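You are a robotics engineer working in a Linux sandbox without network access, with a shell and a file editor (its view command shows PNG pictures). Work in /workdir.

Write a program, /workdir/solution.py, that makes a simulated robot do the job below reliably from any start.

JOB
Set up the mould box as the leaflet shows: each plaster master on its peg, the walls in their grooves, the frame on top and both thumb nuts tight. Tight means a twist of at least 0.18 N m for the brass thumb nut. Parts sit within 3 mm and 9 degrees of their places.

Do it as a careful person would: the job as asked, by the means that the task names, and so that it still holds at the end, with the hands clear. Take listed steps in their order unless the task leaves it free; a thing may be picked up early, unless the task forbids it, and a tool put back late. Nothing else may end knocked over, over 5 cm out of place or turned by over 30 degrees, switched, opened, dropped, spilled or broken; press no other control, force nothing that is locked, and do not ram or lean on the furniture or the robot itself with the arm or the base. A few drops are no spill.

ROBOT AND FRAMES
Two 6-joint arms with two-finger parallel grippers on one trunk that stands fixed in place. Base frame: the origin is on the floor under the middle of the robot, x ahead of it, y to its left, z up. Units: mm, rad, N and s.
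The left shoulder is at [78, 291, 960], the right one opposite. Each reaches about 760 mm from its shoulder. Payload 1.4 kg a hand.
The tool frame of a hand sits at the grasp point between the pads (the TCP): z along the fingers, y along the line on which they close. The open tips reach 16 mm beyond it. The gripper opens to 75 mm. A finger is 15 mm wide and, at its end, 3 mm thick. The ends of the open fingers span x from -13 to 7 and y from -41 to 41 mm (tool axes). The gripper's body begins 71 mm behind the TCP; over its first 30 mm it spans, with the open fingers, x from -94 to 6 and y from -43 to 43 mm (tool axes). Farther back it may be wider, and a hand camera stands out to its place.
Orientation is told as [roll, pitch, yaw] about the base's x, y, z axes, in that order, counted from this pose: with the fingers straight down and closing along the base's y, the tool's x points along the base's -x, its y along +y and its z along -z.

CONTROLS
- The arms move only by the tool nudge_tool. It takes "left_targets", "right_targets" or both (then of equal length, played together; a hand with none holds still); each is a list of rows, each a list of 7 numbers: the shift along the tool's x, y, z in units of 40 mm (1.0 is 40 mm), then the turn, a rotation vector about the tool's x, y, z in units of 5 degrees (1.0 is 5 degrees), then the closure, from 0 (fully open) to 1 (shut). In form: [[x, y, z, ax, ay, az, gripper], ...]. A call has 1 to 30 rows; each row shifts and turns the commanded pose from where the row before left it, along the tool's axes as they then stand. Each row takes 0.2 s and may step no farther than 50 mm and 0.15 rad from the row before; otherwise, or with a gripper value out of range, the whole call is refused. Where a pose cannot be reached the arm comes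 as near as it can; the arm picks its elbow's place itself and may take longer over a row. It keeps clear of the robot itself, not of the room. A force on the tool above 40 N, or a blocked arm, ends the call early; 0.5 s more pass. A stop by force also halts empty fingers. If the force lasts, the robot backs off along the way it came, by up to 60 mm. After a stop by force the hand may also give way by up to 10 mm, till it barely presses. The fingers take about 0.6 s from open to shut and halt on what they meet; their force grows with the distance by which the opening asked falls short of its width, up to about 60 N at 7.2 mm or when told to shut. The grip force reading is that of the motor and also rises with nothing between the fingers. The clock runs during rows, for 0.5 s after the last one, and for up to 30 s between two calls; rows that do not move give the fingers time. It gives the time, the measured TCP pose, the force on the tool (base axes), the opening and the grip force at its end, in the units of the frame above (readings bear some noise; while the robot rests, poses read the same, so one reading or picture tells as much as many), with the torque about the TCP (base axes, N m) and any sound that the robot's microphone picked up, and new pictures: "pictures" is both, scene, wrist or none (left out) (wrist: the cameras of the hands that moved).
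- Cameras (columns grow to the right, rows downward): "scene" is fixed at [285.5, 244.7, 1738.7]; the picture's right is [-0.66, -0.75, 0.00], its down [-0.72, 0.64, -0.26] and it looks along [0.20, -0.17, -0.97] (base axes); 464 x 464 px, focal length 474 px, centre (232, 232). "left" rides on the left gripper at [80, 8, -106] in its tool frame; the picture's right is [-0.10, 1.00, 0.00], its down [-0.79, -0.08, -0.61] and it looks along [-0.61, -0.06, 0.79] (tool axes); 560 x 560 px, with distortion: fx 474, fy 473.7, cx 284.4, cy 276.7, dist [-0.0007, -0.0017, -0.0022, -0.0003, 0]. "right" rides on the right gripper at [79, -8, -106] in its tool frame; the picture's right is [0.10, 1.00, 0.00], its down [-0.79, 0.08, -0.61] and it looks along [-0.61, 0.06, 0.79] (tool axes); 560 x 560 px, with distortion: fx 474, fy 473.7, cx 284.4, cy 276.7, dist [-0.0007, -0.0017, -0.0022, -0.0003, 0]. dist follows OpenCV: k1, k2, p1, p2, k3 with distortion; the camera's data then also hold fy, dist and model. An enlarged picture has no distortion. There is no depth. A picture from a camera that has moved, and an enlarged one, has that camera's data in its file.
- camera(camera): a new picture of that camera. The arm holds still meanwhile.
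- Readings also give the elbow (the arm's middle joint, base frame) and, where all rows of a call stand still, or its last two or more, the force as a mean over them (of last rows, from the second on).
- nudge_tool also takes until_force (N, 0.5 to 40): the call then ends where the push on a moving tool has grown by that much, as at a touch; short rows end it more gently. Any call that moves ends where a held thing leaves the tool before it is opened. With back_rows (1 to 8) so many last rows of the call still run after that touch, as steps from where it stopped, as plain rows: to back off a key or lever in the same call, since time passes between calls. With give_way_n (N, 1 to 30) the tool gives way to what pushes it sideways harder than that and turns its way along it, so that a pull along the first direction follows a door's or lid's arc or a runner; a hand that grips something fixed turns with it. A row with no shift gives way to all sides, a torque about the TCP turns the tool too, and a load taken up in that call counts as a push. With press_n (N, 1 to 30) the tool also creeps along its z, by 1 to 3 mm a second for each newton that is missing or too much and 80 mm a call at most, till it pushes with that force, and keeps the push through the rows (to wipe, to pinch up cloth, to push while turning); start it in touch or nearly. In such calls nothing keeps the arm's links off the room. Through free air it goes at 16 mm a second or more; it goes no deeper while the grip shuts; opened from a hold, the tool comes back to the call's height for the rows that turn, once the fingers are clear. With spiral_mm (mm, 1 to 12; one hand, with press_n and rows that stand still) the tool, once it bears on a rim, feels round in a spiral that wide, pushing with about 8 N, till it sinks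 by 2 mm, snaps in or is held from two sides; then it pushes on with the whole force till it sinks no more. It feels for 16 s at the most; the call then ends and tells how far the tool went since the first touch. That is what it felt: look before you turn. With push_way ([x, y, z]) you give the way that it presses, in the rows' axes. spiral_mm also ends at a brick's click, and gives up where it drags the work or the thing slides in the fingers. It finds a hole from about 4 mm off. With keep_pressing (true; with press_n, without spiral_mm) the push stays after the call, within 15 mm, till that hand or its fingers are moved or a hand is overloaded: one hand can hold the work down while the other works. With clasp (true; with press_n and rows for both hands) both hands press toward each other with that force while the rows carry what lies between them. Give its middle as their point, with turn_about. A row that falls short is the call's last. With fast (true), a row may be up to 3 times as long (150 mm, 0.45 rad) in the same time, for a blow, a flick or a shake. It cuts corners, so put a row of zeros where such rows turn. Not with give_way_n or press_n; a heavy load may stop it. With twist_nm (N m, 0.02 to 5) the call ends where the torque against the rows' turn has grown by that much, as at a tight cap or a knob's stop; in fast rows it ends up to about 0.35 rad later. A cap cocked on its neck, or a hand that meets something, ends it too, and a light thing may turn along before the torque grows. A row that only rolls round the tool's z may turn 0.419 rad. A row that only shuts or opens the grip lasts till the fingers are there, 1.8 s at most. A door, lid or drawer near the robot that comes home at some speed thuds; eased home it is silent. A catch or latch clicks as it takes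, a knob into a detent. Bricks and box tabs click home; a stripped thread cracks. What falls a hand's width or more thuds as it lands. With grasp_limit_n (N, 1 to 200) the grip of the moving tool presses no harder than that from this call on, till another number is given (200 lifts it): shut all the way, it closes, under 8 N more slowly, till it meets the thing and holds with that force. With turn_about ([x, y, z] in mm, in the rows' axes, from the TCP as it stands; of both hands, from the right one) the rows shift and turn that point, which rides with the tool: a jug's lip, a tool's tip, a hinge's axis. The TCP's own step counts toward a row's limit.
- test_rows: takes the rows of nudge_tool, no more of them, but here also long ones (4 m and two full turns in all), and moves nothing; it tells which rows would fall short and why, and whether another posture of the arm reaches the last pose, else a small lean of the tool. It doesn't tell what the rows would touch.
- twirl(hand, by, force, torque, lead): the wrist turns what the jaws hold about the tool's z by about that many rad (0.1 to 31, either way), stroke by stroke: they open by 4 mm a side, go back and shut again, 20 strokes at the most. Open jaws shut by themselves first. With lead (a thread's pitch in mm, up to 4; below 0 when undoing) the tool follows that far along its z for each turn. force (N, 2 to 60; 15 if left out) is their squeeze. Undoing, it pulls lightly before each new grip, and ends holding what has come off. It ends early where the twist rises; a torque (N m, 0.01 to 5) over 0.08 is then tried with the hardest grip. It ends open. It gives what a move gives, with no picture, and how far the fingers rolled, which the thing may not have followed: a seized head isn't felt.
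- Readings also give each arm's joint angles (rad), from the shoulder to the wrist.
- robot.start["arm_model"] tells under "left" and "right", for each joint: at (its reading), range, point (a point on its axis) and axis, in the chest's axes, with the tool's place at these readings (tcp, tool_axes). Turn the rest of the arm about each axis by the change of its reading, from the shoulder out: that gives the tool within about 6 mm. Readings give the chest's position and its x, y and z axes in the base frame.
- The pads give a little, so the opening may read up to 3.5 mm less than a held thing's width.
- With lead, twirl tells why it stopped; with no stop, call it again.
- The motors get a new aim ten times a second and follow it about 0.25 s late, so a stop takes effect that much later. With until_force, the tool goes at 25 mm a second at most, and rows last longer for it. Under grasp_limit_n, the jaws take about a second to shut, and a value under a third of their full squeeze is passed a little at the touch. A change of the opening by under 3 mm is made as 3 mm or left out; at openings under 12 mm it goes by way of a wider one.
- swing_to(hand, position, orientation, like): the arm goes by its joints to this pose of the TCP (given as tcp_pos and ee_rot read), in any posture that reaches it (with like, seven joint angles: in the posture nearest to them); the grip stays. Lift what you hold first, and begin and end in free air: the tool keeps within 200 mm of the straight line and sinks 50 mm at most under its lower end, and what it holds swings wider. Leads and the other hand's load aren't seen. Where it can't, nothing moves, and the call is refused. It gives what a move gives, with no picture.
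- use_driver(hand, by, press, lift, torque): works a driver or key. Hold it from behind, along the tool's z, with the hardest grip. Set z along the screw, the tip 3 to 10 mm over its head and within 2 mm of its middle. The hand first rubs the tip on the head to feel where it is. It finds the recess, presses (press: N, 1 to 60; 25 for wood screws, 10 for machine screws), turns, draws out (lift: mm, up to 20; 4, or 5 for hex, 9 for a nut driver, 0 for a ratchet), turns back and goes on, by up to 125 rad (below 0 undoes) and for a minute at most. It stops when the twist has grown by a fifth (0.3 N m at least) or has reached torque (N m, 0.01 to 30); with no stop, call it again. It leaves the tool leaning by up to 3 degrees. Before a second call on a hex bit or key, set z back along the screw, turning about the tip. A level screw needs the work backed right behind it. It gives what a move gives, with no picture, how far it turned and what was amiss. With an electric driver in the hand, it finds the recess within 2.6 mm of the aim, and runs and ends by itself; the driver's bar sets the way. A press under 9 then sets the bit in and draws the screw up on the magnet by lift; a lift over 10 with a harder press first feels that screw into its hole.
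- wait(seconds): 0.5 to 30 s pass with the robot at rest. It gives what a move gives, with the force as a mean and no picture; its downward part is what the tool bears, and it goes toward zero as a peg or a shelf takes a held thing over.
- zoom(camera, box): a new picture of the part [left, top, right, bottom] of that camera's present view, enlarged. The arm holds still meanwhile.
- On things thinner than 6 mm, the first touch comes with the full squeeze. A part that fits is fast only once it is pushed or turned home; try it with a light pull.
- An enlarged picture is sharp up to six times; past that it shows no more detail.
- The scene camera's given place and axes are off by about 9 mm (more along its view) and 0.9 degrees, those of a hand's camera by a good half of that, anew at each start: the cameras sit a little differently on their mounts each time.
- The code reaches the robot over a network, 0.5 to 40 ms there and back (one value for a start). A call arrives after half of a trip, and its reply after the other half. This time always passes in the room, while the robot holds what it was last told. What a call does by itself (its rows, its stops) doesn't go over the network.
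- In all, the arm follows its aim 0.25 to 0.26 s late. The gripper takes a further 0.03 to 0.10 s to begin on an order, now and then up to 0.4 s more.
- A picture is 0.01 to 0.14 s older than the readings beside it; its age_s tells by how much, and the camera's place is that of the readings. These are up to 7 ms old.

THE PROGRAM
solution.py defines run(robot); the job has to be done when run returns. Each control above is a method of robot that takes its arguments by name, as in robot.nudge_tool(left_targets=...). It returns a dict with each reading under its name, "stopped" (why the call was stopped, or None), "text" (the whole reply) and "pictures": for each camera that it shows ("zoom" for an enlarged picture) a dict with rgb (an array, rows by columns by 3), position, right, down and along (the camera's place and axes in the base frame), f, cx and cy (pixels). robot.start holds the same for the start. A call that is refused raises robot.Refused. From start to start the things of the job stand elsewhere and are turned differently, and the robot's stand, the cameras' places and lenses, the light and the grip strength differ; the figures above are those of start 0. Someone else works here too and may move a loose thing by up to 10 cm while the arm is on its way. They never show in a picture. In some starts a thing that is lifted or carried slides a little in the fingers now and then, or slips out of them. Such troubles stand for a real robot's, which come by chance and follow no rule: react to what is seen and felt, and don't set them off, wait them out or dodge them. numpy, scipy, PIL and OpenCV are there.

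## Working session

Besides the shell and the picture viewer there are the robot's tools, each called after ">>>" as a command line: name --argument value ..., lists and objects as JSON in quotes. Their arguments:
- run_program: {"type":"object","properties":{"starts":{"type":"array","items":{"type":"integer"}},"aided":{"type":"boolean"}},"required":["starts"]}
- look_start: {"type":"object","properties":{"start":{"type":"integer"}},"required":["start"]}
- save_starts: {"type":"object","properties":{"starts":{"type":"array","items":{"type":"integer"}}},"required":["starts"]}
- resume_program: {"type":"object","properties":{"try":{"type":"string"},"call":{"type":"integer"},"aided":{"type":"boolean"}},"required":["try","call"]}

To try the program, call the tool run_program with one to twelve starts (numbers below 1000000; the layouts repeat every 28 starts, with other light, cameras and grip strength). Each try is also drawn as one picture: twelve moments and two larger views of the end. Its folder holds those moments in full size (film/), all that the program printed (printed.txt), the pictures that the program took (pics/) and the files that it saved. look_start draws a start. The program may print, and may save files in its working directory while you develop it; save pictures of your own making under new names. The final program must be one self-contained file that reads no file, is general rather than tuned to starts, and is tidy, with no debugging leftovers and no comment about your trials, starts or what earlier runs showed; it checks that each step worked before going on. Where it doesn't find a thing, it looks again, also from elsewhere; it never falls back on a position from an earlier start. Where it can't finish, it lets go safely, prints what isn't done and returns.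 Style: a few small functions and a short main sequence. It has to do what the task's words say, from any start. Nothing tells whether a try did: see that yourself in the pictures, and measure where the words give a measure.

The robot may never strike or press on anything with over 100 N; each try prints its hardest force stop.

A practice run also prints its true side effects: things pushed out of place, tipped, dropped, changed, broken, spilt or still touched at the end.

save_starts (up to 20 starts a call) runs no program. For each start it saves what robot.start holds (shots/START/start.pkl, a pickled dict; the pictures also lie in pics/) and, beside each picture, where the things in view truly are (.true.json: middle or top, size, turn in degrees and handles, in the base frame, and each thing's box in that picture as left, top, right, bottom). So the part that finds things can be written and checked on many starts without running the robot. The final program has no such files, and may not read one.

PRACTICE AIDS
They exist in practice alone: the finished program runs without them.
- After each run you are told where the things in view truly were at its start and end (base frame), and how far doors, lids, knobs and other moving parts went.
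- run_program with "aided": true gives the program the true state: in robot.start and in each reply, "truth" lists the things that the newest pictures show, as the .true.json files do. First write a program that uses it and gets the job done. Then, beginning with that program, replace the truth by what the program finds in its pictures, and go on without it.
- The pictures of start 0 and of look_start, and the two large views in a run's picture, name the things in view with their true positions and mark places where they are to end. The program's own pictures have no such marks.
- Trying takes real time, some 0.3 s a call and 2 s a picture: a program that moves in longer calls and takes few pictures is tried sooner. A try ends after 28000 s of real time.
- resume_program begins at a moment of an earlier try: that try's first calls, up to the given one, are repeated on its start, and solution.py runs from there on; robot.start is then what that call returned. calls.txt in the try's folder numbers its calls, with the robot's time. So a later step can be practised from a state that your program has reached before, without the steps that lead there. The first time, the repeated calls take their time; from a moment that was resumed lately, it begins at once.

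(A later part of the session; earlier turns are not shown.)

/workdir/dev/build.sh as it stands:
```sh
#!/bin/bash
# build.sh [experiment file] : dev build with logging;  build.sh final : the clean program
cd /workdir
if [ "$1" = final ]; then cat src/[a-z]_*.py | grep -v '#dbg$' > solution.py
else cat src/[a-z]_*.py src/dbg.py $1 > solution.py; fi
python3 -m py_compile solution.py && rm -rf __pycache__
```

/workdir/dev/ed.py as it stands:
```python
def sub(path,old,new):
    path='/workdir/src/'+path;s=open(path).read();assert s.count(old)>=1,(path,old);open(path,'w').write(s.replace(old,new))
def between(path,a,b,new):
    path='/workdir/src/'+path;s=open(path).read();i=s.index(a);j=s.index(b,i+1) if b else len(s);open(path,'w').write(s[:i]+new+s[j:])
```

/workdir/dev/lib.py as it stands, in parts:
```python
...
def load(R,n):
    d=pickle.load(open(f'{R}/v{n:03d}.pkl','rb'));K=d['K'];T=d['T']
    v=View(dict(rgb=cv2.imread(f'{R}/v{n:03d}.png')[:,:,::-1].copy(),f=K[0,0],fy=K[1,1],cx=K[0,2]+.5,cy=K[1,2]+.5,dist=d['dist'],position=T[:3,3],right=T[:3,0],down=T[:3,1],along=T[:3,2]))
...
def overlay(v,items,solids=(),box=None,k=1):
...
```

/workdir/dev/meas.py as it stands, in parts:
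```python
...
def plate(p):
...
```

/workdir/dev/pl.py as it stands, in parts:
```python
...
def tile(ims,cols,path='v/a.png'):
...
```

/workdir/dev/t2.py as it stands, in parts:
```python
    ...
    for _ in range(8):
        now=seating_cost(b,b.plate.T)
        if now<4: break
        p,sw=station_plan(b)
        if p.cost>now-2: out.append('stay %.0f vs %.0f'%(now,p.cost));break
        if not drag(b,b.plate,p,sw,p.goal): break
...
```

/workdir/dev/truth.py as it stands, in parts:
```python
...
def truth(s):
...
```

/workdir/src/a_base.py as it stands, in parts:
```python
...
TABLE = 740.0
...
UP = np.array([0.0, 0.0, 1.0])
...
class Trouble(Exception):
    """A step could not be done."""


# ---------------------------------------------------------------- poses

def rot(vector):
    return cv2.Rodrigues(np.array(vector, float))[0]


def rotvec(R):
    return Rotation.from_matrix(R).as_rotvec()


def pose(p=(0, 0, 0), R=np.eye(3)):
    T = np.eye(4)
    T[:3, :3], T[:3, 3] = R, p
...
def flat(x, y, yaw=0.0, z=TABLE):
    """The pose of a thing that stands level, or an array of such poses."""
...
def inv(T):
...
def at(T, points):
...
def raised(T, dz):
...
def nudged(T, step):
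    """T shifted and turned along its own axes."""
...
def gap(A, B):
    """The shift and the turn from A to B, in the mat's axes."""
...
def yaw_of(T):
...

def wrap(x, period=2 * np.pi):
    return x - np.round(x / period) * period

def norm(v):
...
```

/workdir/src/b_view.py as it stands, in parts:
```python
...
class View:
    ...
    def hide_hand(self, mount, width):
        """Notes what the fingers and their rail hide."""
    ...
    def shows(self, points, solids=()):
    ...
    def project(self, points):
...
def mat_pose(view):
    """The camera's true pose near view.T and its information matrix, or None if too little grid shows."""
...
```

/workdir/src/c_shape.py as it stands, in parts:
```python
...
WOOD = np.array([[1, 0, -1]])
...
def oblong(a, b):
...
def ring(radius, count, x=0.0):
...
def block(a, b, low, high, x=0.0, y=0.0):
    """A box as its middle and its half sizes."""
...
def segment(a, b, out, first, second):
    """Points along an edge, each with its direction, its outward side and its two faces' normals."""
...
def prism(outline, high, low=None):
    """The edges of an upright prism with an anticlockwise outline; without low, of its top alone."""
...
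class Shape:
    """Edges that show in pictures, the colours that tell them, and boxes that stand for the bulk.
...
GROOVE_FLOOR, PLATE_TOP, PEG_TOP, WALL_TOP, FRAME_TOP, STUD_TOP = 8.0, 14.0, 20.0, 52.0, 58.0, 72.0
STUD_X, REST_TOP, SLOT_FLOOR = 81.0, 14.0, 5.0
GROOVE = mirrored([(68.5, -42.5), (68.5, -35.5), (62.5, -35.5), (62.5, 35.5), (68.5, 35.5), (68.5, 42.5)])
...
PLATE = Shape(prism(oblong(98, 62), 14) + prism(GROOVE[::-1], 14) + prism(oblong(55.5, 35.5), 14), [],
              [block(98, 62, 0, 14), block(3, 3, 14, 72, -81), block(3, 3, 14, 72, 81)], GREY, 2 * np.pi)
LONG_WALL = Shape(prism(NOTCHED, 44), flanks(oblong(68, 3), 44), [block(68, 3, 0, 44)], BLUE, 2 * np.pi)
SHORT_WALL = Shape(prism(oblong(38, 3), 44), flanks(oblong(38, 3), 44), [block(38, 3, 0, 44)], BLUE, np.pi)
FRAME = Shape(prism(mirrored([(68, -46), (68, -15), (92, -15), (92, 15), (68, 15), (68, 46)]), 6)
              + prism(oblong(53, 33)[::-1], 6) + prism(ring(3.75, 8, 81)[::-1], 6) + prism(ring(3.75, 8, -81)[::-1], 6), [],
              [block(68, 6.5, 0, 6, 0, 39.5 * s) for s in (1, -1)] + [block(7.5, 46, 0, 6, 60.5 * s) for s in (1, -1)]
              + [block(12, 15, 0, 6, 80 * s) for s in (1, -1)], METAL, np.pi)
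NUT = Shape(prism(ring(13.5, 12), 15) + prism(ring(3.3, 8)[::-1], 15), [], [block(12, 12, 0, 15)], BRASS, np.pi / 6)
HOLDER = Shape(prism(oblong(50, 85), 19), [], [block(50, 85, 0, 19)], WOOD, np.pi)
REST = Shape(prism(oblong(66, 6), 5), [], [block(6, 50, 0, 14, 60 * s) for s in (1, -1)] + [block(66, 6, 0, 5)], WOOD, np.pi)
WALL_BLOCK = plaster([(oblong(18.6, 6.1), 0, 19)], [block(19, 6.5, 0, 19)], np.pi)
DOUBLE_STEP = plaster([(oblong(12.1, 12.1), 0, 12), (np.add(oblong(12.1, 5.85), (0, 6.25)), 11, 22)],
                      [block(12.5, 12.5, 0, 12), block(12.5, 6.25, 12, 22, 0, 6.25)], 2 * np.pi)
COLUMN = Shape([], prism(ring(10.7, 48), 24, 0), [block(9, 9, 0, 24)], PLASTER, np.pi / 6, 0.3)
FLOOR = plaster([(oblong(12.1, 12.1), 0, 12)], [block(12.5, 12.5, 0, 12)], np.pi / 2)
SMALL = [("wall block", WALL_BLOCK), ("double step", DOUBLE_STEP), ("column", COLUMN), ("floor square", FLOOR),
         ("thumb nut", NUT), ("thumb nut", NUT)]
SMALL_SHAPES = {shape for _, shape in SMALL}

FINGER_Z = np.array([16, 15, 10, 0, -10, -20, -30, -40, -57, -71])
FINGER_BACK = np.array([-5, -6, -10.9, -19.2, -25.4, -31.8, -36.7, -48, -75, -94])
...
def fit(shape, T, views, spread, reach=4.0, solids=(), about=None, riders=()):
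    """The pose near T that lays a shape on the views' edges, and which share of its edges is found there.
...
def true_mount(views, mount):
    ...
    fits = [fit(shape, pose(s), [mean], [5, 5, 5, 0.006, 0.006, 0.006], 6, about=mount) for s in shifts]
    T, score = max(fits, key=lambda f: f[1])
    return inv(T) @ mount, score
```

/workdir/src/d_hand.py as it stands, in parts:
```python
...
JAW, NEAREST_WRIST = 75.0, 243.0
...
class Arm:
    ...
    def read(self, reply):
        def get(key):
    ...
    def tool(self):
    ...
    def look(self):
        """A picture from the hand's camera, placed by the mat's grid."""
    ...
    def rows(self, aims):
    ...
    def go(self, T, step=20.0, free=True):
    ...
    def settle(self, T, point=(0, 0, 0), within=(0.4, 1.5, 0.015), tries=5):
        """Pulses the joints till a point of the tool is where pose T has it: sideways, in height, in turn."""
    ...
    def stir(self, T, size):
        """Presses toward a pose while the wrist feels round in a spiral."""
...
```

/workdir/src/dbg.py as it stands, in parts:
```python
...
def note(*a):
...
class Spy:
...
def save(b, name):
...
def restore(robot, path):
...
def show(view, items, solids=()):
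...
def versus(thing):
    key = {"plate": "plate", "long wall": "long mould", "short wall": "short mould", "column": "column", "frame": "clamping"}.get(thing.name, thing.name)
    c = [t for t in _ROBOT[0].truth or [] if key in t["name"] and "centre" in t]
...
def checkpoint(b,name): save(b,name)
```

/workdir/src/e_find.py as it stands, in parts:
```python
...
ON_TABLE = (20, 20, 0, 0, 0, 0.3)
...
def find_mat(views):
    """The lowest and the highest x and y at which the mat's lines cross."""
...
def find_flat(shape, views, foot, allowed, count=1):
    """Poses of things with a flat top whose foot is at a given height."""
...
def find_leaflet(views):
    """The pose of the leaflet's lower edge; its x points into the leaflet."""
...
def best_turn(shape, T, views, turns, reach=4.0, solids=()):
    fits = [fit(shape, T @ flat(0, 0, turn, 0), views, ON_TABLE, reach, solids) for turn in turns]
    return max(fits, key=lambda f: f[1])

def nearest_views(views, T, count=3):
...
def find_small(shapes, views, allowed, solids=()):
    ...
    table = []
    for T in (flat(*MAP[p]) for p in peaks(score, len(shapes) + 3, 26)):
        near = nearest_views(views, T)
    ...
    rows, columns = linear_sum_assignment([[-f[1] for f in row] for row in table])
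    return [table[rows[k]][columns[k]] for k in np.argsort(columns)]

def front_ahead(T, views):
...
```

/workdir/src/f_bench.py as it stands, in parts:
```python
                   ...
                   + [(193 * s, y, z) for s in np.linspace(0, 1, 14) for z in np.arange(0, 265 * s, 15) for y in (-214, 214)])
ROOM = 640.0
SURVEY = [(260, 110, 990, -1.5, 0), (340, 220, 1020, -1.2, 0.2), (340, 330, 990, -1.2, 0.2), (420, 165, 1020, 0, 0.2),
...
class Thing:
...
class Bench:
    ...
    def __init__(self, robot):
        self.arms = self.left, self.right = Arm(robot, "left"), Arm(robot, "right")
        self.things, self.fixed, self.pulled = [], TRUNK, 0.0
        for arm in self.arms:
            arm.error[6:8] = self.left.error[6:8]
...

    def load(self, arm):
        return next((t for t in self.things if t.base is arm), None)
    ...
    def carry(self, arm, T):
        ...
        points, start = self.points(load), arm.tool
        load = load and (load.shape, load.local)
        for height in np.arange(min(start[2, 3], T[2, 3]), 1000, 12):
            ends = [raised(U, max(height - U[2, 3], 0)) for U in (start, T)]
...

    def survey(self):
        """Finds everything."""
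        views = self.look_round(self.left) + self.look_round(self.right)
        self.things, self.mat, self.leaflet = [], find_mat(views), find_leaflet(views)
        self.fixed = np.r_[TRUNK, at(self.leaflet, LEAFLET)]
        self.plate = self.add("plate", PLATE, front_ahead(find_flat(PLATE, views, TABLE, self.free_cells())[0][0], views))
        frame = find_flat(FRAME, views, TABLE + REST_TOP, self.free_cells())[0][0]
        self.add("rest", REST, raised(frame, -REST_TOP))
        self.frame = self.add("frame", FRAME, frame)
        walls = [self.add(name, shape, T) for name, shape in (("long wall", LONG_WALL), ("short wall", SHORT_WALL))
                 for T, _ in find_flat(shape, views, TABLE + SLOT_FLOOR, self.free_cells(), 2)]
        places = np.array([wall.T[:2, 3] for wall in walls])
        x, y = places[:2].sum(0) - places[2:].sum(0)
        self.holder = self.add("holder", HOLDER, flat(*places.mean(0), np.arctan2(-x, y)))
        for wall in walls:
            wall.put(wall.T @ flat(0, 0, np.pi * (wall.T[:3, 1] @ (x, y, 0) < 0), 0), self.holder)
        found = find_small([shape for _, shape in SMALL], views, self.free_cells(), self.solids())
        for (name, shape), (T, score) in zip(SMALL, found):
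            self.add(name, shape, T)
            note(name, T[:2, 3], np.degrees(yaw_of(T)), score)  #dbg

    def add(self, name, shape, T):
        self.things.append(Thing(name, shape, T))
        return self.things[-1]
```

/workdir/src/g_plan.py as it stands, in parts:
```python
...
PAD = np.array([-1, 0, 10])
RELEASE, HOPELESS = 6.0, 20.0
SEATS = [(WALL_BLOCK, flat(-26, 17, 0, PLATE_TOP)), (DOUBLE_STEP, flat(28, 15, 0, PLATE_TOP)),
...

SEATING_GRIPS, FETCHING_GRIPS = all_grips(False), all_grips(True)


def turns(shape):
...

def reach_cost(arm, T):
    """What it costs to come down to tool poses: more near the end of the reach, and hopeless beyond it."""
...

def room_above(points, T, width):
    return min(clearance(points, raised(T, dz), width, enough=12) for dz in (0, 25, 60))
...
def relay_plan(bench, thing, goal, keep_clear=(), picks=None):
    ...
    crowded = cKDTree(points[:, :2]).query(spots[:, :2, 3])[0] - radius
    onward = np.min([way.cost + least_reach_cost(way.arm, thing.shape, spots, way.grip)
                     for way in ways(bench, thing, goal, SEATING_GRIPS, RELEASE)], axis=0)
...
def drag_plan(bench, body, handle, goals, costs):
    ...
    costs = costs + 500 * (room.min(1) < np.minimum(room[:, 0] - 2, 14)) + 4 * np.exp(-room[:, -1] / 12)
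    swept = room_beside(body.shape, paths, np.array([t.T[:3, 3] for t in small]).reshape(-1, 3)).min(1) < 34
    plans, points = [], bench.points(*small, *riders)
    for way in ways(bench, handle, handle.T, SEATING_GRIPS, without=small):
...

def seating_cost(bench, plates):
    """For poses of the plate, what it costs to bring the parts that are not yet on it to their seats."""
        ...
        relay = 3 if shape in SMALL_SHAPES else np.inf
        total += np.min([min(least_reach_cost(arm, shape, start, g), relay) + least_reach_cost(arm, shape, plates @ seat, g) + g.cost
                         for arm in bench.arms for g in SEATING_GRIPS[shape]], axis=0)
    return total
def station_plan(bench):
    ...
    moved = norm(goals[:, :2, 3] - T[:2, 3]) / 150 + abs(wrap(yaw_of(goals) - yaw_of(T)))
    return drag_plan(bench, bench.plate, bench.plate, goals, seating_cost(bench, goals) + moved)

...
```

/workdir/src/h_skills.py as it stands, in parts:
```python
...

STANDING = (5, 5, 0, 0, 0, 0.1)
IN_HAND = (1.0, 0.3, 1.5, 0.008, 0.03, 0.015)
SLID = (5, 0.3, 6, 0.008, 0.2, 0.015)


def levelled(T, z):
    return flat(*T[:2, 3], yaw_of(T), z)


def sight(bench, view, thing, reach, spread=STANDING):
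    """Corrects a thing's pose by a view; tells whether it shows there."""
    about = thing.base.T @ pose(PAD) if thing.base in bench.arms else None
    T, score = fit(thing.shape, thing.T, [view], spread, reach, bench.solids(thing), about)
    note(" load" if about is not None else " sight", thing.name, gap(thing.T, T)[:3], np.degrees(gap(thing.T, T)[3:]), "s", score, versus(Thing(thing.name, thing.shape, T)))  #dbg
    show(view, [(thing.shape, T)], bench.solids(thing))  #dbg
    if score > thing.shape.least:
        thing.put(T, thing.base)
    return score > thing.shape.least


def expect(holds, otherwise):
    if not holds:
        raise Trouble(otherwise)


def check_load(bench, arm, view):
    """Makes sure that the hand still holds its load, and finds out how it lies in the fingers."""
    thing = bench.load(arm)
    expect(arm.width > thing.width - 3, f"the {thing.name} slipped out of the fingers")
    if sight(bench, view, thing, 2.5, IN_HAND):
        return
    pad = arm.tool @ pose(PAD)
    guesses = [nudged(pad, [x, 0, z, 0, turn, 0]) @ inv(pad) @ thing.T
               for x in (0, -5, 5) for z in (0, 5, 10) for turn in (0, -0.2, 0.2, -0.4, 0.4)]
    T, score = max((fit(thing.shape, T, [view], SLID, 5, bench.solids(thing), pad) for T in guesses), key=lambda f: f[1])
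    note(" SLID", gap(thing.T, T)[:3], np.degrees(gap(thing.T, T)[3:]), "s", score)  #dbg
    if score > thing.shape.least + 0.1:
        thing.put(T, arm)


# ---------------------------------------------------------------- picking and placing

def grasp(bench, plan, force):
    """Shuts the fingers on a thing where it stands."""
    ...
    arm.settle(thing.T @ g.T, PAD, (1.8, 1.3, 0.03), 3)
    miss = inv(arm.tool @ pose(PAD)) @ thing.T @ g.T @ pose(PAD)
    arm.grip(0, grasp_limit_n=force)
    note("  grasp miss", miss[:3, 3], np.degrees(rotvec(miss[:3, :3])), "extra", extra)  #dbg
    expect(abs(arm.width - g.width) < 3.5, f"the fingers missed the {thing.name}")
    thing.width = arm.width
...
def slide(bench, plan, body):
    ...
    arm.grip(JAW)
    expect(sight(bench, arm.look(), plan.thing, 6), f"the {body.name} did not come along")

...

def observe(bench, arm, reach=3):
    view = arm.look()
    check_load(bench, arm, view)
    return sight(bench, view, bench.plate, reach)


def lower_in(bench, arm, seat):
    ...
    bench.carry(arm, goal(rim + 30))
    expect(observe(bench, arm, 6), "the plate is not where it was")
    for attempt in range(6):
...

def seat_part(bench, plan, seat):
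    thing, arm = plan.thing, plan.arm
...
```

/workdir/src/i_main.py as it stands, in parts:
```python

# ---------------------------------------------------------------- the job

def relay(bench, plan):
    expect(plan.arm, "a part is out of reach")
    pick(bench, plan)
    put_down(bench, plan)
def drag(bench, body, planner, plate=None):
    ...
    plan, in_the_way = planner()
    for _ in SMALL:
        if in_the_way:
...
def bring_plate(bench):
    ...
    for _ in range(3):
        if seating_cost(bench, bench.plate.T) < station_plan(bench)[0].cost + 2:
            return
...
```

```bash
cd /workdir; cp -r src bak/src_ctx4a; cat > /tmp/e.py <<'EOF'
exec(open('/workdir/dev/ed.py').read())
sub('a_base.py','''    """A step could not be done."""
''','''    """A step could not be done."""


class Lost(Trouble):
    """A thing is not where it was."""


def expect(holds, otherwise, kind=Trouble):
    if not holds:
        raise kind(otherwise)


def best(fits):
    return max(fits, key=lambda found: found[1])
''')
sub('c_shape.py','''    T, score = max(fits, key=lambda f: f[1])''','''    T, score = best(fits)''')
sub('e_find.py','''    fits = [fit(shape, T @ flat(0, 0, turn, 0), views, ON_TABLE, reach, solids) for turn in turns]
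    return max(fits, key=lambda f: f[1])''','''    return best(fit(shape, T @ flat(0, 0, turn, 0), views, ON_TABLE, reach, solids) for turn in turns)''')
sub('e_find.py','''    return [table[rows[k]][columns[k]] for k in np.argsort(columns)]''','''    found = [table[rows[k]][columns[k]][0] for k in np.argsort(columns)]
    return [best_turn(s, T, nearest_views(views, T), np.arange(0, s.period - 0.01, np.pi / 4), 3, solids) for s, T in zip(shapes, found)]''')
between('h_skills.py','STANDING = ','# ---------------------------------------------------------------- picking','''STANDING = (5, 5, 0, 0, 0, 0.1)
IN_HAND = (1.0, 0.3, 1.5, 0.008, 0.03, 0.015)
SLID = (5, 0.3, 6, 0.008, 0.2, 0.015)


def levelled(T, z):
    return flat(*T[:2, 3], yaw_of(T), z)


def sight(bench, view, thing, reach, spread=STANDING, others=()):
    """Corrects a thing's pose by a view, with other guesses if it fits poorly; tells whether it shows."""
    T, score = bench.fit(thing, thing.T, [view], spread, reach)
    if score < 0.75:
        T, score = best([(T, score + 0.03)] + [bench.fit(thing, U, [view], spread, reach) for U in others])
    note(" load" if thing.base in bench.arms else " sight", thing.name, gap(thing.T, T)[:3], np.degrees(gap(thing.T, T)[3:]), "s", score, versus(Thing(thing.name, thing.shape, T)))  #dbg
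    show(view, [(thing.shape, T)], bench.solids(thing))  #dbg
    if score > SEEN:
        thing.put(T, thing.base)
    return score > SEEN


def seek(bench, view, thing):
    """Finds a thing near the place where it was."""
    others = [thing.T @ flat(x, y, 0, 0) for x, y in ring(8, 6)]
    if thing.shape in SMALL_SHAPES:
        others += [thing.T @ flat(0, 0, turn, 0) for turn in np.arange(np.pi / 4, thing.shape.period - 0.01, np.pi / 4)]
    expect(sight(bench, view, thing, 5, others=others), f"the {thing.name} is not where it was", Lost)


def check_load(bench, arm, view):
    """Makes sure that the hand still holds its load, and finds out how it lies in the fingers."""
    thing = bench.load(arm)
    expect(arm.width > thing.width - 3, f"the {thing.name} slipped out of the fingers", Lost)
    T, score = bench.fit(thing, thing.T, [view], IN_HAND, 2.5)
    if score < 0.6:
        pad = arm.tool @ pose(PAD)
        guesses = [nudged(pad, [x, 0, z, 0, turn, 0]) @ inv(pad) @ thing.T
                   for x in (0, -5, 5) for z in (0, 5, 10) for turn in (0, -0.2, 0.2, -0.4, 0.4)]
        U, other = best(bench.fit(thing, U, [view], SLID, 4) for U in guesses)
        note(" SLID" if other > max(0.6, score + 0.2) else " slid?", gap(thing.T, U)[:3], np.degrees(gap(thing.T, U)[3:]), "s", score, other)  #dbg
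        if other > max(0.6, score + 0.2):
            T, score = U, other
    note(" load", thing.name, gap(thing.T, T)[:3], np.degrees(gap(thing.T, T)[3:]), "s", score, versus(Thing(thing.name, thing.shape, T)))  #dbg
    show(view, [(thing.shape, T)], bench.solids(thing))  #dbg
    if score > SEEN:
        thing.put(T, arm)


''')
between('h_skills.py','def grasp(','    miss = inv(','''def come_over(bench, arm, T):
    bench.park(bench.other(arm))
    arm.closure = 0.0
    bench.carry(arm, raised(T, 55))


def come_down(bench, plan, guide):
    """Lowers the open fingers round a thing, with a last look at it or at what it rides on."""
    thing, arm, g = plan.thing, plan.arm, plan.grip
    points, T = bench.points(thing), thing.T @ g.T
    extra = max(g.extra * np.array([1, 0.8, 0.6]), key=lambda e: min(room_above(points, T, g.width + e), e / 2 + 0.1))
    height = next((h for h in (11, 18, 25) if clearance(points, raised(T, h), g.width + extra) > 7), 32)
    arm.closure = 1 - min(g.width + extra, JAW) / JAW
    arm.go(raised(T, height))
    arm.settle(raised(T, height), PAD, (1.5, 4.0, 0.03), 3)
    sight(bench, arm.look(), guide, 3)
    arm.settle(raised(thing.T @ g.T, height - 2), PAD, (min(extra / 7, 1.8), 4.0, 0.025), 4)
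    arm.go(raised(thing.T @ g.T, 1), 6)
    arm.settle(thing.T @ g.T, PAD, (1.8, 1.3, 0.03), 3)


def grasp(bench, plan, force):
    """Shuts the fingers on a thing where it stands, and returns its pose in the hand."""
    thing, arm, g = plan.thing, plan.arm, plan.grip
    note("GRASP", thing.name, arm.name, "cost", plan.cost, "at", thing.T[:2, 3], "lean", np.arccos(-g.T[2, 2]), "to", plan.goal[:2, 3])  #dbg
    thing.put(plan.start, thing.base)
    come_over(bench, arm, thing.T @ g.T)
    seek(bench, arm.look(), thing)
    moved = gap(plan.start, thing.T)
    expect(norm(moved[:3]) < 8 and (thing.shape.period < 1 or abs(moved[5]) < 0.15), f"the {thing.name} has moved")
    come_down(bench, plan, thing)
''')
sub('h_skills.py',''', "extra", extra)  #dbg
    expect(abs(arm.width - g.width) < 3.5, f"the fingers missed the {thing.name}")''',''')  #dbg
    expect(abs(arm.width - g.width) < 3.5, f"the fingers missed the {thing.name}", Lost)''')
sub('h_skills.py','''    expect(sight(bench, arm.look(), plan.thing, 6), f"the {body.name} did not come along")''','''    seek(bench, arm.look(), plan.thing)''')
sub('h_skills.py','''def observe(bench, arm, reach=3):
    view = arm.look()
    check_load(bench, arm, view)
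    return sight(bench, view, bench.plate, reach)
''','''def observe(bench, arm):
    view = arm.look()
    check_load(bench, arm, view)
    sight(bench, view, bench.plate, 3)
    return view
''')
sub('h_skills.py','''    expect(observe(bench, arm, 6), "the plate is not where it was")''','''    seek(bench, observe(bench, arm), bench.plate)''')
between('h_skills.py','def seat_part(',None,'''def in_place(bench, view, thing):
    """Looks how a part sits on the plate; tells whether it is in its seat."""
    wall = thing.shape in (LONG_WALL, SHORT_WALL)
    leaning = [nudged(thing.T, [0, 0, 0, roll, 0, 0]) for roll in (-0.15, 0.15) if wall]
    seen = sight(bench, view, thing, 3, (0.7, 0.4, 1.5, 0.1, 0.02, 0.005) if wall else (1.5, 1.5, 1.5, 0.03, 0.03, 0.05), leaning)
    off = off_seat(bench, thing, thing.seat)
    note("  SITS", thing.name, seen, off[:3], np.degrees(off[3:]), versus(thing))  #dbg
    return seen and norm(off[:3]) < 2.8


def straighten(bench, wall):
    """Shuts the fingers on the top of a wall that leans in its groove, which stands it upright."""
    wall.put(bench.plate.T @ wall.seat, bench.plate)
    plan = cheapest(ways(bench, wall, wall.T, TOP_GRIPS))
    note("STRAIGHTEN", wall.name, plan.cost)  #dbg
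    expect(plan.cost < HOPELESS, f"a leaning {wall.name} is out of reach")
    wall.put(plan.start, bench.plate)
    come_over(bench, plan.arm, wall.T @ plan.grip.T)
    seek(bench, plan.arm.look(), bench.plate)
    come_down(bench, plan, bench.plate)
    plan.arm.grip(0, grasp_limit_n=10)
    let_go(plan.arm, wall, bench.plate.T @ wall.seat, bench.plate, 12)
    return plan.arm.look()


def keep_upright(bench, view):
    """Straightens the walls that a view shows leaning."""
    for wall in (t for t in bench.all_of(LONG_WALL, SHORT_WALL) if t.seat is not None):
        for _ in range(3):
            in_place(bench, view, wall)
            if abs(wall.T[2, 1]) > 0.07:
                view = straighten(bench, wall)
                sight(bench, view, bench.plate, 4)
            else:
                break


def seat_part(bench, plan, seat):
    thing, arm = plan.thing, plan.arm
    turned = inv(bench.plate.T) @ plan.goal
    pick(bench, plan)
    checkpoint(bench, "picked " + thing.name)  #dbg
    goal = lower_in(bench, arm, turned)
    arm.go(goal(-4), 6, False)
    for size in (0.03, 0.04):
        if height_over(bench, thing, turned) > 2.5:
            note("  stuck at", height_over(bench, thing, turned))  #dbg
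            arm.stir(goal(-4), size)
    note("  down", off_seat(bench, thing, turned)[:3], np.degrees(off_seat(bench, thing, turned)[3:]), "F", arm.push[:3])  #dbg
    let_go(arm, thing, bench.plate.T @ seat, bench.plate)
    thing.seat = seat
    view = arm.look()
    sight(bench, view, bench.plate, 4)
    note("SEATED", thing.name)  #dbg
    expect(in_place(bench, view, thing), f"the {thing.name} is not in its seat", Lost)
    if thing.shape is not FRAME:
        keep_upright(bench, view)
''')
sub('g_plan.py','''SEATING_GRIPS, FETCHING_GRIPS = all_grips(False), all_grips(True)
''','''SEATING_GRIPS, FETCHING_GRIPS = all_grips(False), all_grips(True)
TOP_GRIPS = {LONG_WALL: [grip((0, 0, 36), yaw, 6, extra=24) for yaw in (0, np.pi)], SHORT_WALL: [grip((0, 0, 36), 0, 6)]}
''')
between('g_plan.py','def reach_cost','def room_above','''def reach_cost(arm, T, margin=0.0):
    """What it costs to come down to tool poses: more near the end of the reach, and hopeless beyond it."""
    slack = np.minimum(arm.slack(T), arm.slack(raised(T, 50)) + 6) - margin
    return np.where(slack > 0, 4 * np.exp(-abs(slack) / 12), HOPELESS - slack / 3)


def least_reach_cost(arm, shape, T, g, margin=0.0):
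    return np.min([reach_cost(arm, T @ turn @ g.T, margin) for turn in turns(shape)], axis=0)


''')
sub('g_plan.py','least_reach_cost(way.arm, thing.shape, spots, way.grip)','least_reach_cost(way.arm, thing.shape, spots, way.grip, MARGIN)')
sub('g_plan.py','RELEASE, HOPELESS = 6.0, 20.0','RELEASE, MARGIN, HOPELESS = 6.0, 15.0, 20.0')
sub('g_plan.py','''def seating_cost(bench, plates):''','''def seating_cost(bench, plates, margin=0.0):''')
sub('g_plan.py','''least_reach_cost(arm, shape, plates @ seat, g) + g.cost
                         for''','''g.cost
                         + least_reach_cost(arm, shape, plates @ seat, g, margin) for''')
sub('g_plan.py','seating_cost(bench, goals) + moved','seating_cost(bench, goals, MARGIN) + moved')
sub('f_bench.py','ROOM = 640.0','ROOM, SEEN = 640.0, 0.45')
sub('f_bench.py','''        load = load and (load.shape, load.local)
        for height in np.arange(min(start[2, 3], T[2, 3]), 1000, 12):''','''        lowest = TABLE + 32 + (start[2, 3] - load.T[2, 3] if load else 16)
        load = load and (load.shape, load.local)
        for height in np.arange(max(min(start[2, 3], T[2, 3]), lowest), 1030, 12):''')
sub('i_main.py','seating_cost(bench, bench.plate.T) <','seating_cost(bench, bench.plate.T, MARGIN / 2) <')
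EOF
python3 /tmp/e.py; sed -i 's/now=seating_cost(b,b.plate.T)/now=seating_cost(b,b.plate.T,7)/' dev/t2.py
export OMP_NUM_THREADS=1; (python3 dev/t2.py $(seq 0 13) > /tmp/a.txt 2>&1 &  python3 dev/t2.py $(seq 14 27) > /tmp/b.txt 2>&1; wait); cat /tmp/a.txt /tmp/b.txt | cut -c1-220
```

```text
0 17s tn>l; DRAG p l(340,80,0) c2; ds>l; tn>r
1 7s DRAG p l(420,120,75) c7; stay 5 vs 6; fs>r; f:R12 LEAN0.3
2 29s fs>l; c>l; tn>l; DRAG p l(400,120,-53) c11; stay 7 vs 8; wb>l l0.87 c9; NORELAY ds; DRAG h l83 c1; ds>l l0.8 c14
3 2s 
4 12s tn>l; DRAG p l(340,100,-26) c1
5 3s DRAG p l(320,40,127) c4
6 23s tn>l; DRAG p l(400,60,-41) c16; stay 11 vs 13; NORELAY wb; ds>l; NORELAY wb; DRAG h l126 c0; wb>l l0.87 c10; ds>l; f:R13 LEAN0.45
7 10s tn>l; DRAG p l(400,100,-50) c7; DRAG h l150 c0
8 33s ds>l; tn>l; c>l; DRAG p l(400,100,74) c10; stay 5 vs 6; DRAG h l97 c0; f:R13 LEAN0.45; tn>r
9 13s fs>l; DRAG p l(340,40,-57) c5; wb>l; DRAG h l91 c0
10 11s DRAG p l(340,140,150) c7; stay 5 vs 5; fs>r
11 24s tn>l; DRAG p l(400,160,-96) c15; stay 15 vs 15; wb>l; ds>l; fs>l l0.72; f:R14 LEAN0.6
12 19s c>l; DRAG p l(400,60,-46) c8; stay 5 vs 7; wb>r; DRAG h l122 c0
13 14s DRAG p l(340,100,-50) c9; stay 7 vs 7; c>l l0.95 c15; fs>l; DRAG h l85 c0
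14 13s tn>r; wb>l; DRAG p l(340,60,-98) c5; DRAG h l157 c0
15 24s fs>l; tn>r; wb>l; DRAG p l(340,20,-154) c6; c>l
16 21s c>r; wb>l; tn>l; DRAG p l(340,100,-43) c4
17 15s c>l; ds>r; DRAG p l(360,40,63) c4
18 18s ds>l; c>l; DRAG p r(340,0,25) c7
19 16s tn>l; wb>r; DRAG p l(320,80,8) c4
20 7s DRAG p l(400,100,139) c4; wb>l; wb:L6
21 7s stay 6 vs 4; ds>l; f:L12 LEAN0.3
22 26s fs>l c21; wb>l; tn>l; DRAG p l(400,160,-106) c11; stay 10 vs 10; lw:L6; f:R16 LEAN0.6; tn>l l0.72
23 175s c>l; c>l; c>l; c>l; c>l; c>l; c>l; c>l; wb>l c22; wb>l c22; wb>l c22; wb>l c22; wb>l c22; wb:L22; ds>r c22; ds>r c22; ds>r c22; ds>r c22; ds>r c22; ds:L22; c>l c27; c>l c27; c>l c27; c>l c27; c>l c27; c:L27; fs>r
24 19s tn>r; DRAG p l(360,160,-14) c7; stay 5 vs 6; c>r; fs>r
25 19s DRAG p l(420,100,-127) c17; stay 15 vs 15; c>l l0.72; fs>l l0.8 c9; DRAG h l70 c0; f:R12 LEAN0.3; tn>r
26 17s c>l; ds>l; DRAG p l(320,40,-144) c2
27 44s c>l; fs>r; tn>l; wb>l; DRAG p l(360,80,62) c10; stay 5 vs 6; ds>l; f:R12 LEAN0.3; tn>r
```

```bash
cd /workdir; cat > /tmp/e.py <<'EOF'
exec(open('/workdir/dev/ed.py').read())
sub('g_plan.py','''.reshape(-1, 3)).min(1) < 34''','''.reshape(-1, 3)).min(1)
    swept = swept < [norm(t.shape.size[:2]) + 13 for t in small]''')
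sub('i_main.py','station_plan(bench)[0].cost + 2','station_plan(bench)[0].cost + 0.5')
EOF
python3 /tmp/e.py; sed -i 's/p.cost>now-2/p.cost>now-.5/' dev/t2.py; cat dev/tfind.py dev/truth.py; export OMP_NUM_THREADS=1; python3 dev/t2.py 23 21 | cut -c1-200; ls runs/012_start13 | head -8; ls -d runs/01[0-2]*| tr '\n' ' '
```

```text
exec(open('/workdir/dev/lib.py').read());exec(open('/workdir/dev/truth.py').read())
def cmp(TR,name,T,sc,per):
    c=[t for t in TR if name in t['name']]
    if not c: return f'{name}: ? {sc:.2f}'
    t=min(c,key=lambda t:norm(T[:2,3]-t['centre'][:2]));d=T[:2,3]-t['centre'][:2]-[-12,15]
    a=np.degrees(wrap(yaw_of(T)-np.radians(t['yaw']),per))
    return f"{name}{'!!' if norm(d)>5 or (abs(a)>10 and per>1) else ''} {d[0]:.0f},{d[1]:.0f},{a:.0f} s{sc:.2f}"
def views(s):
    R=f'runs/012_start{s}'
    M={'left':load(R,11).d['mount'],'right':load(R,21).d['mount']}
    V=[load(R,n) for n in [*range(2,11),*range(12,21)]]
    for v in V: v.hide_hand(M[v.d['name']],75)
    for v in V: mat_pose(v)
    return V
if __name__=='__main__':
  for s in map(int,sys.argv[1:]):
    V=views(s);t0=time.time();TR=truth(s)
    L,ls=find_leaflet(V);ok=(MAP-L[:2,3])@L[:2,0]<-5;ok|=abs((MAP-L[:2,3])@L[:2,1])>260
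    m=find_mat(V);ok&=((MAP>m[0]-5)&(MAP<m[1]+[100,5])).all(2)
    out=[f'leaflet {L[:2,3]} {np.degrees(yaw_of(L)):.0f} {ls:.2f}'];known=[]
    for nm,sh,foot,cnt in (('plate',PLATE,740,1),('frame',FRAME,754,1),('long',LONG_WALL,745,2),('short',SHORT_WALL,745,2)):
        al=ok&~covered([k for k in known if k[0] is LONG_WALL],8)
        for T,sc in find_flat(sh,V,foot,al,cnt):
            if nm=='plate': T,b=front_ahead(T,V)
            if nm=='long': out.append(str([round(fit(sh,T@flat(0,0,a,0),nearest_views(V,T),ON_TABLE,2)[1],2) for a in (0,np.pi)]))
            known.append((sh,T));out.append(cmp(TR,nm,T,sc,np.pi if nm not in('plate','long') else 2*np.pi))
    t1=time.time()
    S=[WALL_BLOCK,DOUBLE_STEP,COLUMN,FLOOR,NUT,NUT]
    known.append((HOLDER,flat(*np.mean([k[1][:2,3] for k in known[2:]],0),yaw_of(known[2][1]))))
    sol=[box_planes(T,b) for sh,T in known for b in sh.boxes]
    for nm,sh,(T,sc) in zip(('block','step','column','floor','nut','nut'),S,find_small(S,V,ok&~covered(known,6),sol)): out.append(cmp(TR,nm,T,sc,sh.period))
    print(s,' | '.join(out),f'{t1-t0:.0f}s {time.time()-t1:.0f}s',flush=True)
import json,glob
def truth(s):
    out={}
    for f in sorted(glob.glob(f'/workdir/shots/{s}/pics/*.true.json')):
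        for t in json.load(open(f))['things']:
            if 'size' in t: out[(t['name'],tuple(t.get('centre',[0])))]=t
    return list(out.values())
23 17s c>l; ds>l; DRAG p l(340,0,29) c4; DRAG h l71 c0
21 7s DRAG p l(320,100,-173) c2; ds>l
calls.txt
film
film.png
log.txt
pics
printed.txt
solution.py
v000.pkl
runs/010_start0 runs/011_start0 runs/011_start1 runs/011_start10 runs/011_start11 runs/011_start2 runs/011_start3 runs/011_start4 runs/011_start5 runs/011_start6 runs/011_start7 runs/011_start8 runs/011_start9 runs/012_start13 runs/012_start14 runs/012_start15 runs/012_start16 runs/012_start17 runs/012_start18 runs/012_start19 runs/012_start2 runs/012_start20 runs/012_start22 runs/012_start4 runs/012_start6 
```

```bash
cd /workdir; cat > /tmp/e.py <<'EOF'
exec(open('/workdir/dev/ed.py').read())
between('f_bench.py','    def survey(self):',None,'''    def survey(self):
        """Looks over the whole table and finds the things that are not where they were."""
        self.find(self.look_round(self.left) + self.look_round(self.right))

    def find(self, views):
        self.mat, self.leaflet = find_mat(views), find_leaflet(views)
        self.fixed = np.r_[TRUNK, at(self.leaflet, LEAFLET)]
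        if self.missing(views, PLATE):
            self.plate.put(front_ahead(find_flat(PLATE, views, TABLE, self.free_cells(*self.riders(self.plate)))[0][0], views))
        if self.missing(views, FRAME):
            self.frame.put(best(find_flat(FRAME, views, TABLE + z, self.free_cells(self.rest))[0] for z in (REST_TOP, 0))[0])
            if self.frame.T[2, 3] > TABLE + 7:
                self.rest.put(levelled(self.frame.T, TABLE))
        if self.missing(views, HOLDER):
            T = find_flat(HOLDER, views, TABLE, self.free_cells(*self.riders(self.holder)))[0][0]
            self.holder.put(T @ flat(0, 0, np.pi * (T[:3, 1] @ T[:3, 3] < 0), 0))
        for shape in (LONG_WALL, SHORT_WALL):
            walls = self.missing(views, shape)
            for wall, (T, _) in zip(walls, walls and find_flat(shape, views, TABLE + SLOT_FLOOR, self.free_cells(self.holder), len(walls))):
                wall.put(T @ flat(0, 0, np.pi * (T[:3, 1] @ self.holder.T[:3, 1] < 0), 0), self.holder)
        small = self.missing(views, *SMALL_SHAPES)
        for thing, (T, _) in zip(small, small and find_small([t.shape for t in small], views, self.free_cells(), self.solids())):
            thing.put(T)

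    def missing(self, views, *shapes):
        """The things of these shapes that don't show in their places, which are then forgotten."""
        lost = []
        for thing in self.all_of(*shapes):
            near = nearest_views(views, thing.T)
            T, score = self.fit(thing, thing.T, near, STANDING, 4)
            if near: note(" there?", thing.name, score)  #dbg
            if score > SEEN - 0.1:
                thing.put(T, thing.base)
            else:
                lost.append(thing)
        for thing in lost:
            thing.put(NOWHERE)
            thing.seat = None
        return lost
''')
sub('f_bench.py','''        self.things, self.fixed, self.pulled = [], TRUNK, 0.0
''','''        self.things, self.fixed, self.pulled = [Thing(name, shape, NOWHERE) for name, shape in KINDS], TRUNK, 0.0
        self.plate, self.holder, self.rest, self.frame = self.things[:4]
''')
sub('f_bench.py','''    def load(self, arm):''','''    def riders(self, body):
        return [t for t in self.things if t.base is body]

    def load(self, arm):''')
sub('f_bench.py','ROOM, SEEN = 640.0, 0.45\n','ROOM, SEEN, NOWHERE = 640.0, 0.45, flat(-2000, 0)\nSTANDING = (5, 5, 0, 0, 0, 0.1)\n')
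sub('h_skills.py','STANDING = (5, 5, 0, 0, 0, 0.1)\n','')
sub('h_skills.py','''def levelled(T, z):
    return flat(*T[:2, 3], yaw_of(T), z)


''','')
sub('a_base.py','''def wrap(''','''def levelled(T, z):
    return flat(*T[:2, 3], yaw_of(T), z)


def wrap(''')
between('c_shape.py','SMALL = [','FINGER_Z','''SMALL_SHAPES = (WALL_BLOCK, DOUBLE_STEP, COLUMN, FLOOR, NUT)
KINDS = [("plate", PLATE), ("holder", HOLDER), ("rest", REST), ("frame", FRAME), *[("long wall", LONG_WALL)] * 2,
         *[("short wall", SHORT_WALL)] * 2, ("wall block", WALL_BLOCK), ("double step", DOUBLE_STEP), ("column", COLUMN),
         ("floor square", FLOOR), *[("thumb nut", NUT)] * 2]

''')
sub('i_main.py','for _ in SMALL:','for _ in range(6):')
EOF
python3 /tmp/e.py
cat > dev/tfind.py <<'EOF'
exec(open('/workdir/dev/lib.py').read());exec(open('/workdir/dev/truth.py').read())
KEY={"long wall": "long mould", "short wall": "short mould", "frame": "clamping"}
def cmp(TR,th):
    c=[t for t in TR if KEY.get(th.name,th.name) in t['name']];T=th.T;per=th.shape.period;name=''.join(w[0] for w in th.name.split())
    if not c: return f'{name}:?'
    t=min(c,key=lambda t:norm(T[:2,3]-t['centre'][:2]));d=T[:2,3]-t['centre'][:2]-[-12,15]
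    a=np.degrees(wrap(yaw_of(T)-np.radians(t['yaw']),per))
    return f"{name}!! {d[0]:.0f},{d[1]:.0f},{a:.0f}" if norm(d)>4 or (abs(a)>6 and per>1) else ''
def views(R):
    n=[n for n in range(23) if os.path.exists(f'{R}/v{n:03d}.pkl')];new=not R.split('/')[-1].startswith('012')
    M={'left':load(R,11).d['mount'],'right':load(R,21).d['mount']} if not new else None
    if new:
        b=restore(None,sorted(glob.glob(R+'/ck_*.pkl'),key=lambda f:int(f.split('_')[-1][:-4]))[0]);M={a.name:a.mount for a in b.arms}
    V=[load(R,n) for n in ([*range(2,11),*range(12,21)] if not new else range(2,20))]
    for v in V: v.hide_hand(M[v.d['name']],75)
    for v in V: mat_pose(v)
    return V
def blank():
    b=Bench.__new__(Bench);b.arms=();b.things=[Thing(n,s,NOWHERE) for n,s in KINDS];b.plate,b.holder,b.rest,b.frame=b.things[:4];return b
if __name__=='__main__':
  for R in sys.argv[1:]:
    s=int(R.split('start')[-1]);V=views(R);t0=time.time();TR=truth(s%28);b=blank();b.find(V);t1=time.time()
    sc=[b.fit(t,t.T,nearest_views(V,t.T),STANDING,4)[1] for t in b.things if t is not b.rest]
    print(s,' '.join('%.0f'%(100*x) for x in sc),' '.join(cmp(TR,t) for t in b.things).strip(),f'{t1-t0:.0f}s',flush=True)
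EOF
export OMP_NUM_THREADS=1; (python3 dev/tfind.py runs/012_start1* > /tmp/a.txt 2>&1 & python3 dev/tfind.py runs/012_start[2-9]* runs/021* runs/014_start{10,24,26} > /tmp/b.txt 2>&1; wait); cat /tmp/a.txt /tmp/b.txt | cut -c1-200
```

```text
13 94 54 96 67 56 84 86 90 85 95 87 75 64 h!! -68,-6,-0 32s
14 94 61 95 85 71 75 81 87 83 92 90 65 73 h!! -68,-4,-0 29s
15 96 67 92 75 53 81 82 86 76 88 78 77 68 h!! -68,-2,1 24s
16 95 61 96 72 68 77 75 87 84 83 86 78 68 h!! -23,-12,0 26s
17 92 75 97 87 87 93 73 87 79 88 83 74 72  26s
18 93 82 96 87 68 72 92 90 76 83 84 81 73 h!! -25,-8,0 29s
19 92 82 96 90 90 85 91 81 85 90 82 72 64 h!! -26,-2,-0 27s
2 94 64 94 94 76 97 95 89 84 88 80 75 74 h!! -64,-22,0 30s
20 94 75 91 76 72 91 91 85 77 91 82 77 64 h!! -67,-14,-0 28s
22 96 67 90 85 70 89 88 86 85 91 82 65 78 h!! -67,1,0 25s
4 93 59 97 78 60 79 77 90 76 98 82 66 53 h!! -68,9,-0       wb!! 225,-17,-80 26s
6 96 73 97 62 86 90 79 92 81 89 85 75 62 h!! -25,0,0 29s
20 94 74 91 75 72 91 91 81 77 88 79 76 64 h!! -67,-14,-0 27s
21 93 81 90 87 87 90 90 96 88 91 85 63 55  26s
3 94 58 94 84 71 77 66 96 87 92 75 70 63  24s
5 91 68 98 87 80 93 88 96 54 92 86 79 77 h!! -69,-1,-0        ds!! 197,120,12 25s
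10 95 55 97 73 61 80 80 91 64 92 80 64 73 h!! -69,5,0        ds!! 175,34,-167 27s
24 92 71 96 88 78 93 93 94 87 92 85 69 70 h!! -69,-7,0 28s
26 91 60 94 68 70 72 73 88 75 87 82 63 80 h!! -10,0,0 31s
```

```bash
cd /workdir; cat > /tmp/e.py <<'EOF'
exec(open('/workdir/dev/ed.py').read())
between('f_bench.py','        if self.missing(views, HOLDER):','        small = self','''        if self.riders(self.holder):
            self.find_holder(views)
        for shape in (LONG_WALL, SHORT_WALL):
            walls = self.missing(views, shape)
            for wall, (T, _) in zip(walls, walls and find_flat(shape, views, TABLE, self.free_cells(), len(walls))):
                wall.put(T)
''')
sub('f_bench.py','''    def missing(self''','''    def find_holder(self, views):
        """Finds the holder by the walls that stand in it."""
        walls = self.riders(self.holder)
        kin = [wall for wall in walls if wall.shape is walls[0].shape]
        found = find_flat(kin[0].shape, views, TABLE + SLOT_FLOOR, self.free_cells(self.holder, *walls), len(kin))
        guesses = [T @ flat(0, 0, turn, 0) @ inv(wall.local) for T, _ in found for turn in (0, np.pi) for wall in kin]
        T, score = best(self.fit(self.holder, T, nearest_views(views, T), STANDING, 4) for T in guesses if T[:3, 1] @ T[:3, 3] > 0)
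        note(" holder", gap(self.holder.T, T), score)  #dbg
        if score > SEEN:
            self.holder.put(T)

    def missing(self''')
sub('f_bench.py','''self.things[:4]
''','''self.things[:4]
        for wall, y in zip(self.all_of(LONG_WALL, SHORT_WALL), SLOTS):
            wall.put(NOWHERE @ flat(0, y, 0, SLOT_FLOOR), self.holder)
''')
sub('c_shape.py','STUD_X, REST_TOP, SLOT_FLOOR = 81.0, 14.0, 5.0','STUD_X, REST_TOP, SLOT_FLOOR, SLOTS = 81.0, 14.0, 5.0, (63, 21, -21, -63)')
sub('c_shape.py','HOLDER = Shape(prism(oblong(50, 85), 19), [],','HOLDER = Shape(segment((-50, -85, 19), (-50, 85, 19), (-1, 0, 0), UP, UP)[:1], [],')
sub('e_find.py','len(shapes) + 3, 26','len(shapes) + 4, 26')
EOF
python3 /tmp/e.py; sed -i 's/b.things\[:4\];return b/b.things[:4];[w.put(NOWHERE@flat(0,y,0,SLOT_FLOOR),b.holder) for w,y in zip(b.things[4:8],SLOTS)];return b/' dev/tfind.py
cat > /tmp/h.py <<'EOF'
__name__='x';exec(open('/workdir/dev/tfind.py').read())
V=views('runs/021_start21');TR=truth(21);t=[t for t in TR if 'holder' in t['name']][0];T=flat(*(t['centre'][:2]+np.array([-12,15])),np.radians(t['yaw']))
N=nearest_views(V,T,3);ims=[]
for v in N:
    u=v.project(T[:3,3]+[0,0,20]);ims.append(overlay(v,[(Shape(prism(oblong(50,85),19),[],[block(50,85,0,19)],WOOD,1),T)],box=(u[0]-140,u[1]-140,280),k=1.5))
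tile(ims,3)
EOF
python3 /tmp/h.py
```

```text
(no output)
```

View /workdir/v/a.png

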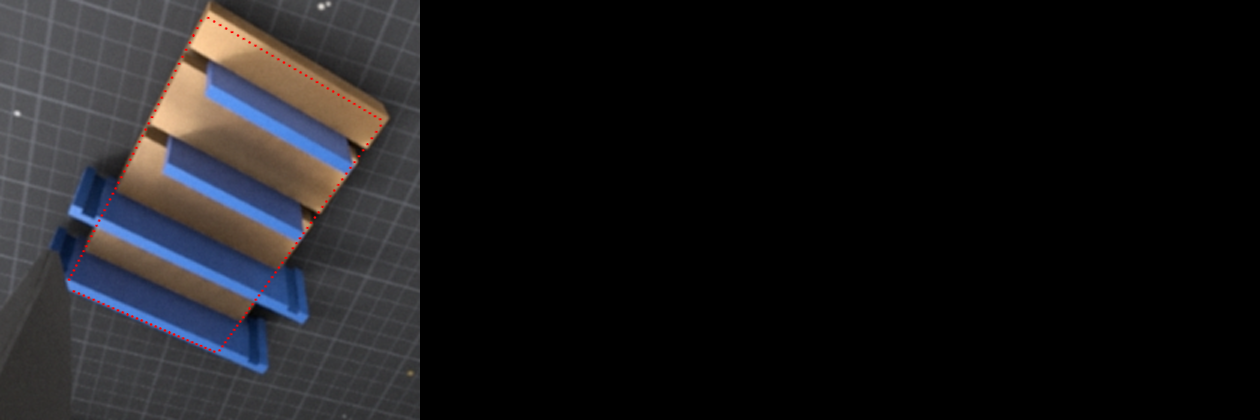

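```bash
cd /workdir; cat > /tmp/e.py <<'EOF'
exec(open('/workdir/dev/ed.py').read())
sub('c_shape.py','HOLDER = Shape(segment((-50, -85, 19), (-50, 85, 19), (-1, 0, 0), UP, UP)[:1], [],','HOLDER = Shape(prism(oblong(50, 85), 19), [],')
EOF
python3 /tmp/e.py
export OMP_NUM_THREADS=1; (python3 dev/tfind.py runs/012_start1* > /tmp/a.txt 2>&1 & python3 dev/tfind.py runs/012_start[2-9]* runs/021* runs/014_start{10,24,26} > /tmp/b.txt 2>&1; wait); cat /tmp/a.txt /tmp/b.txt | cut -c1-200
```

```text
13 94 82 96 63 67 86 84 90 85 95 87 75 64  22s
14 94 72 95 80 85 75 81 87 83 92 90 65 73  18s
15 96 74 92 67 75 82 81 86 76 88 78 77 68  23s
16 95 66 96 68 72 75 77 87 84 83 86 78 68  23s
17 92 75 97 87 87 93 73 87 79 88 83 74 72  22s
18 93 83 96 68 87 92 72 90 76 83 84 81 73  23s
19 92 86 96 90 90 91 85 81 85 90 82 72 64  17s
2 94 93 94 91 94 95 97 89 84 88 80 75 74  21s
20 94 83 91 89 76 91 91 85 77 91 82 77 64  18s
22 96 78 90 77 85 88 89 86 83 91 82 65 78  23s
4 93 69 97 74 78 77 79 94 76 98 82 66 53  24s
6 96 67 97 86 62 79 90 92 81 89 85 75 62  24s
20 94 83 91 90 75 91 91 81 77 88 79 76 64  20s
21 93 81 90 87 87 90 90 96 88 91 85 63 55  20s
3 94 59 94 83 71 66 77 96 87 92 75 70 63  16s
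5 91 75 98 88 87 93 88 94 61 92 86 79 77 ds!! -1,-4,2 14s
10 95 67 97 69 72 80 80 91 79 92 80 64 73  16s
24 92 85 96 85 88 93 92 94 87 92 85 69 70  13s
26 91 61 94 70 68 73 72 88 75 87 82 63 80  16s
```

```bash
cd /workdir; cat >> src/i_main.py <<'EOF'


def free_hand(bench, arm):
    """Stands down what a hand still holds, and lifts the open hand clear."""
    thing = bench.load(arm)
    if thing and arm.width > thing.width - 3:
        seat = next(seat for shape, seat in bench.open_seats() if shape is thing.shape)
        held = Plan(0, thing, arm, Grip(None, inv(thing.local), thing.width, 0, 0), thing.T, None)
        plan = relay_plan(bench, thing, bench.plate.T @ seat, picks=[held])
        if plan.arm:
            return put_down(bench, plan)
    if thing:
        thing.put(NOWHERE)
    arm.grip(min(arm.width + 12, JAW))
    arm.go(raised(arm.tool, max(TABLE + 120 - arm.tool[2, 3], 0)))


def next_step(bench):
    shape, seat = bench.open_seats()[0]
    if not any(t.shape is LONG_WALL for t in bench.riders(bench.plate)):
        bring_plate(bench)
    seat_part(bench, fetch(bench, shape, seat), seat)
    checkpoint(bench, "seated")  #dbg


def work(bench, lost=True):
    """Fills the seats in the leaflet's order, looking round again whenever a thing is lost."""
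    troubles = 0
    while bench.open_seats() and troubles < MOST_TROUBLES:
        try:
            if troubles:
                for arm in bench.arms:
                    free_hand(bench, arm)
            if lost:
                bench.survey()
                checkpoint(bench, "survey")  #dbg
            lost = False
            while len(bench.open_seats()) > STOP_AT:
                next_step(bench)
            return
        except Trouble as trouble:
            note("TROUBLE", str(trouble))  #dbg
            checkpoint(bench, "trouble")  #dbg
            print(f"Trying again: {trouble}.")
            troubles, lost = troubles + 1, lost or isinstance(trouble, Lost)
EOF
cat > /tmp/e.py <<'EOF'
exec(open('/workdir/dev/ed.py').read())
sub('i_main.py','''    for _ in range(3):
        if seating_cost(bench, bench.plate.T, MARGIN / 2) < station_plan(bench)[0].cost + 0.5:
            return''','''    for _ in range(3):
        cost = seating_cost(bench, bench.plate.T, MARGIN / 2)
        if cost < bench.station_cost + 3 or cost < station_plan(bench)[0].cost + 0.5:
            bench.station_cost = min(cost, HOPELESS / 2)
            return''')
sub('f_bench.py','''        self.plate, self.holder, self.rest, self.frame = self.things[:4]
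''','''        self.plate, self.holder, self.rest, self.frame = self.things[:4]
        self.station_cost = 0.0
''')
sub('i_main.py','# ---------------------------------------------------------------- the job\n','# ---------------------------------------------------------------- the job\n\nMOST_TROUBLES = 12\n\n')
sub('i_main.py','    expect(plan.arm, "a part is out of reach")','    expect(plan.arm, "a part is out of reach", Lost)')
EOF
python3 /tmp/e.py
cat > dev/e15.py <<'EOF'
STOP_AT=2;MOST_TROUBLES=3
def run(robot):
    robot=Spy(robot);b=Bench(robot);work(b);save(b,'end')
EOF
dev/build.sh dev/e15.py
```

```text
(no output)
```

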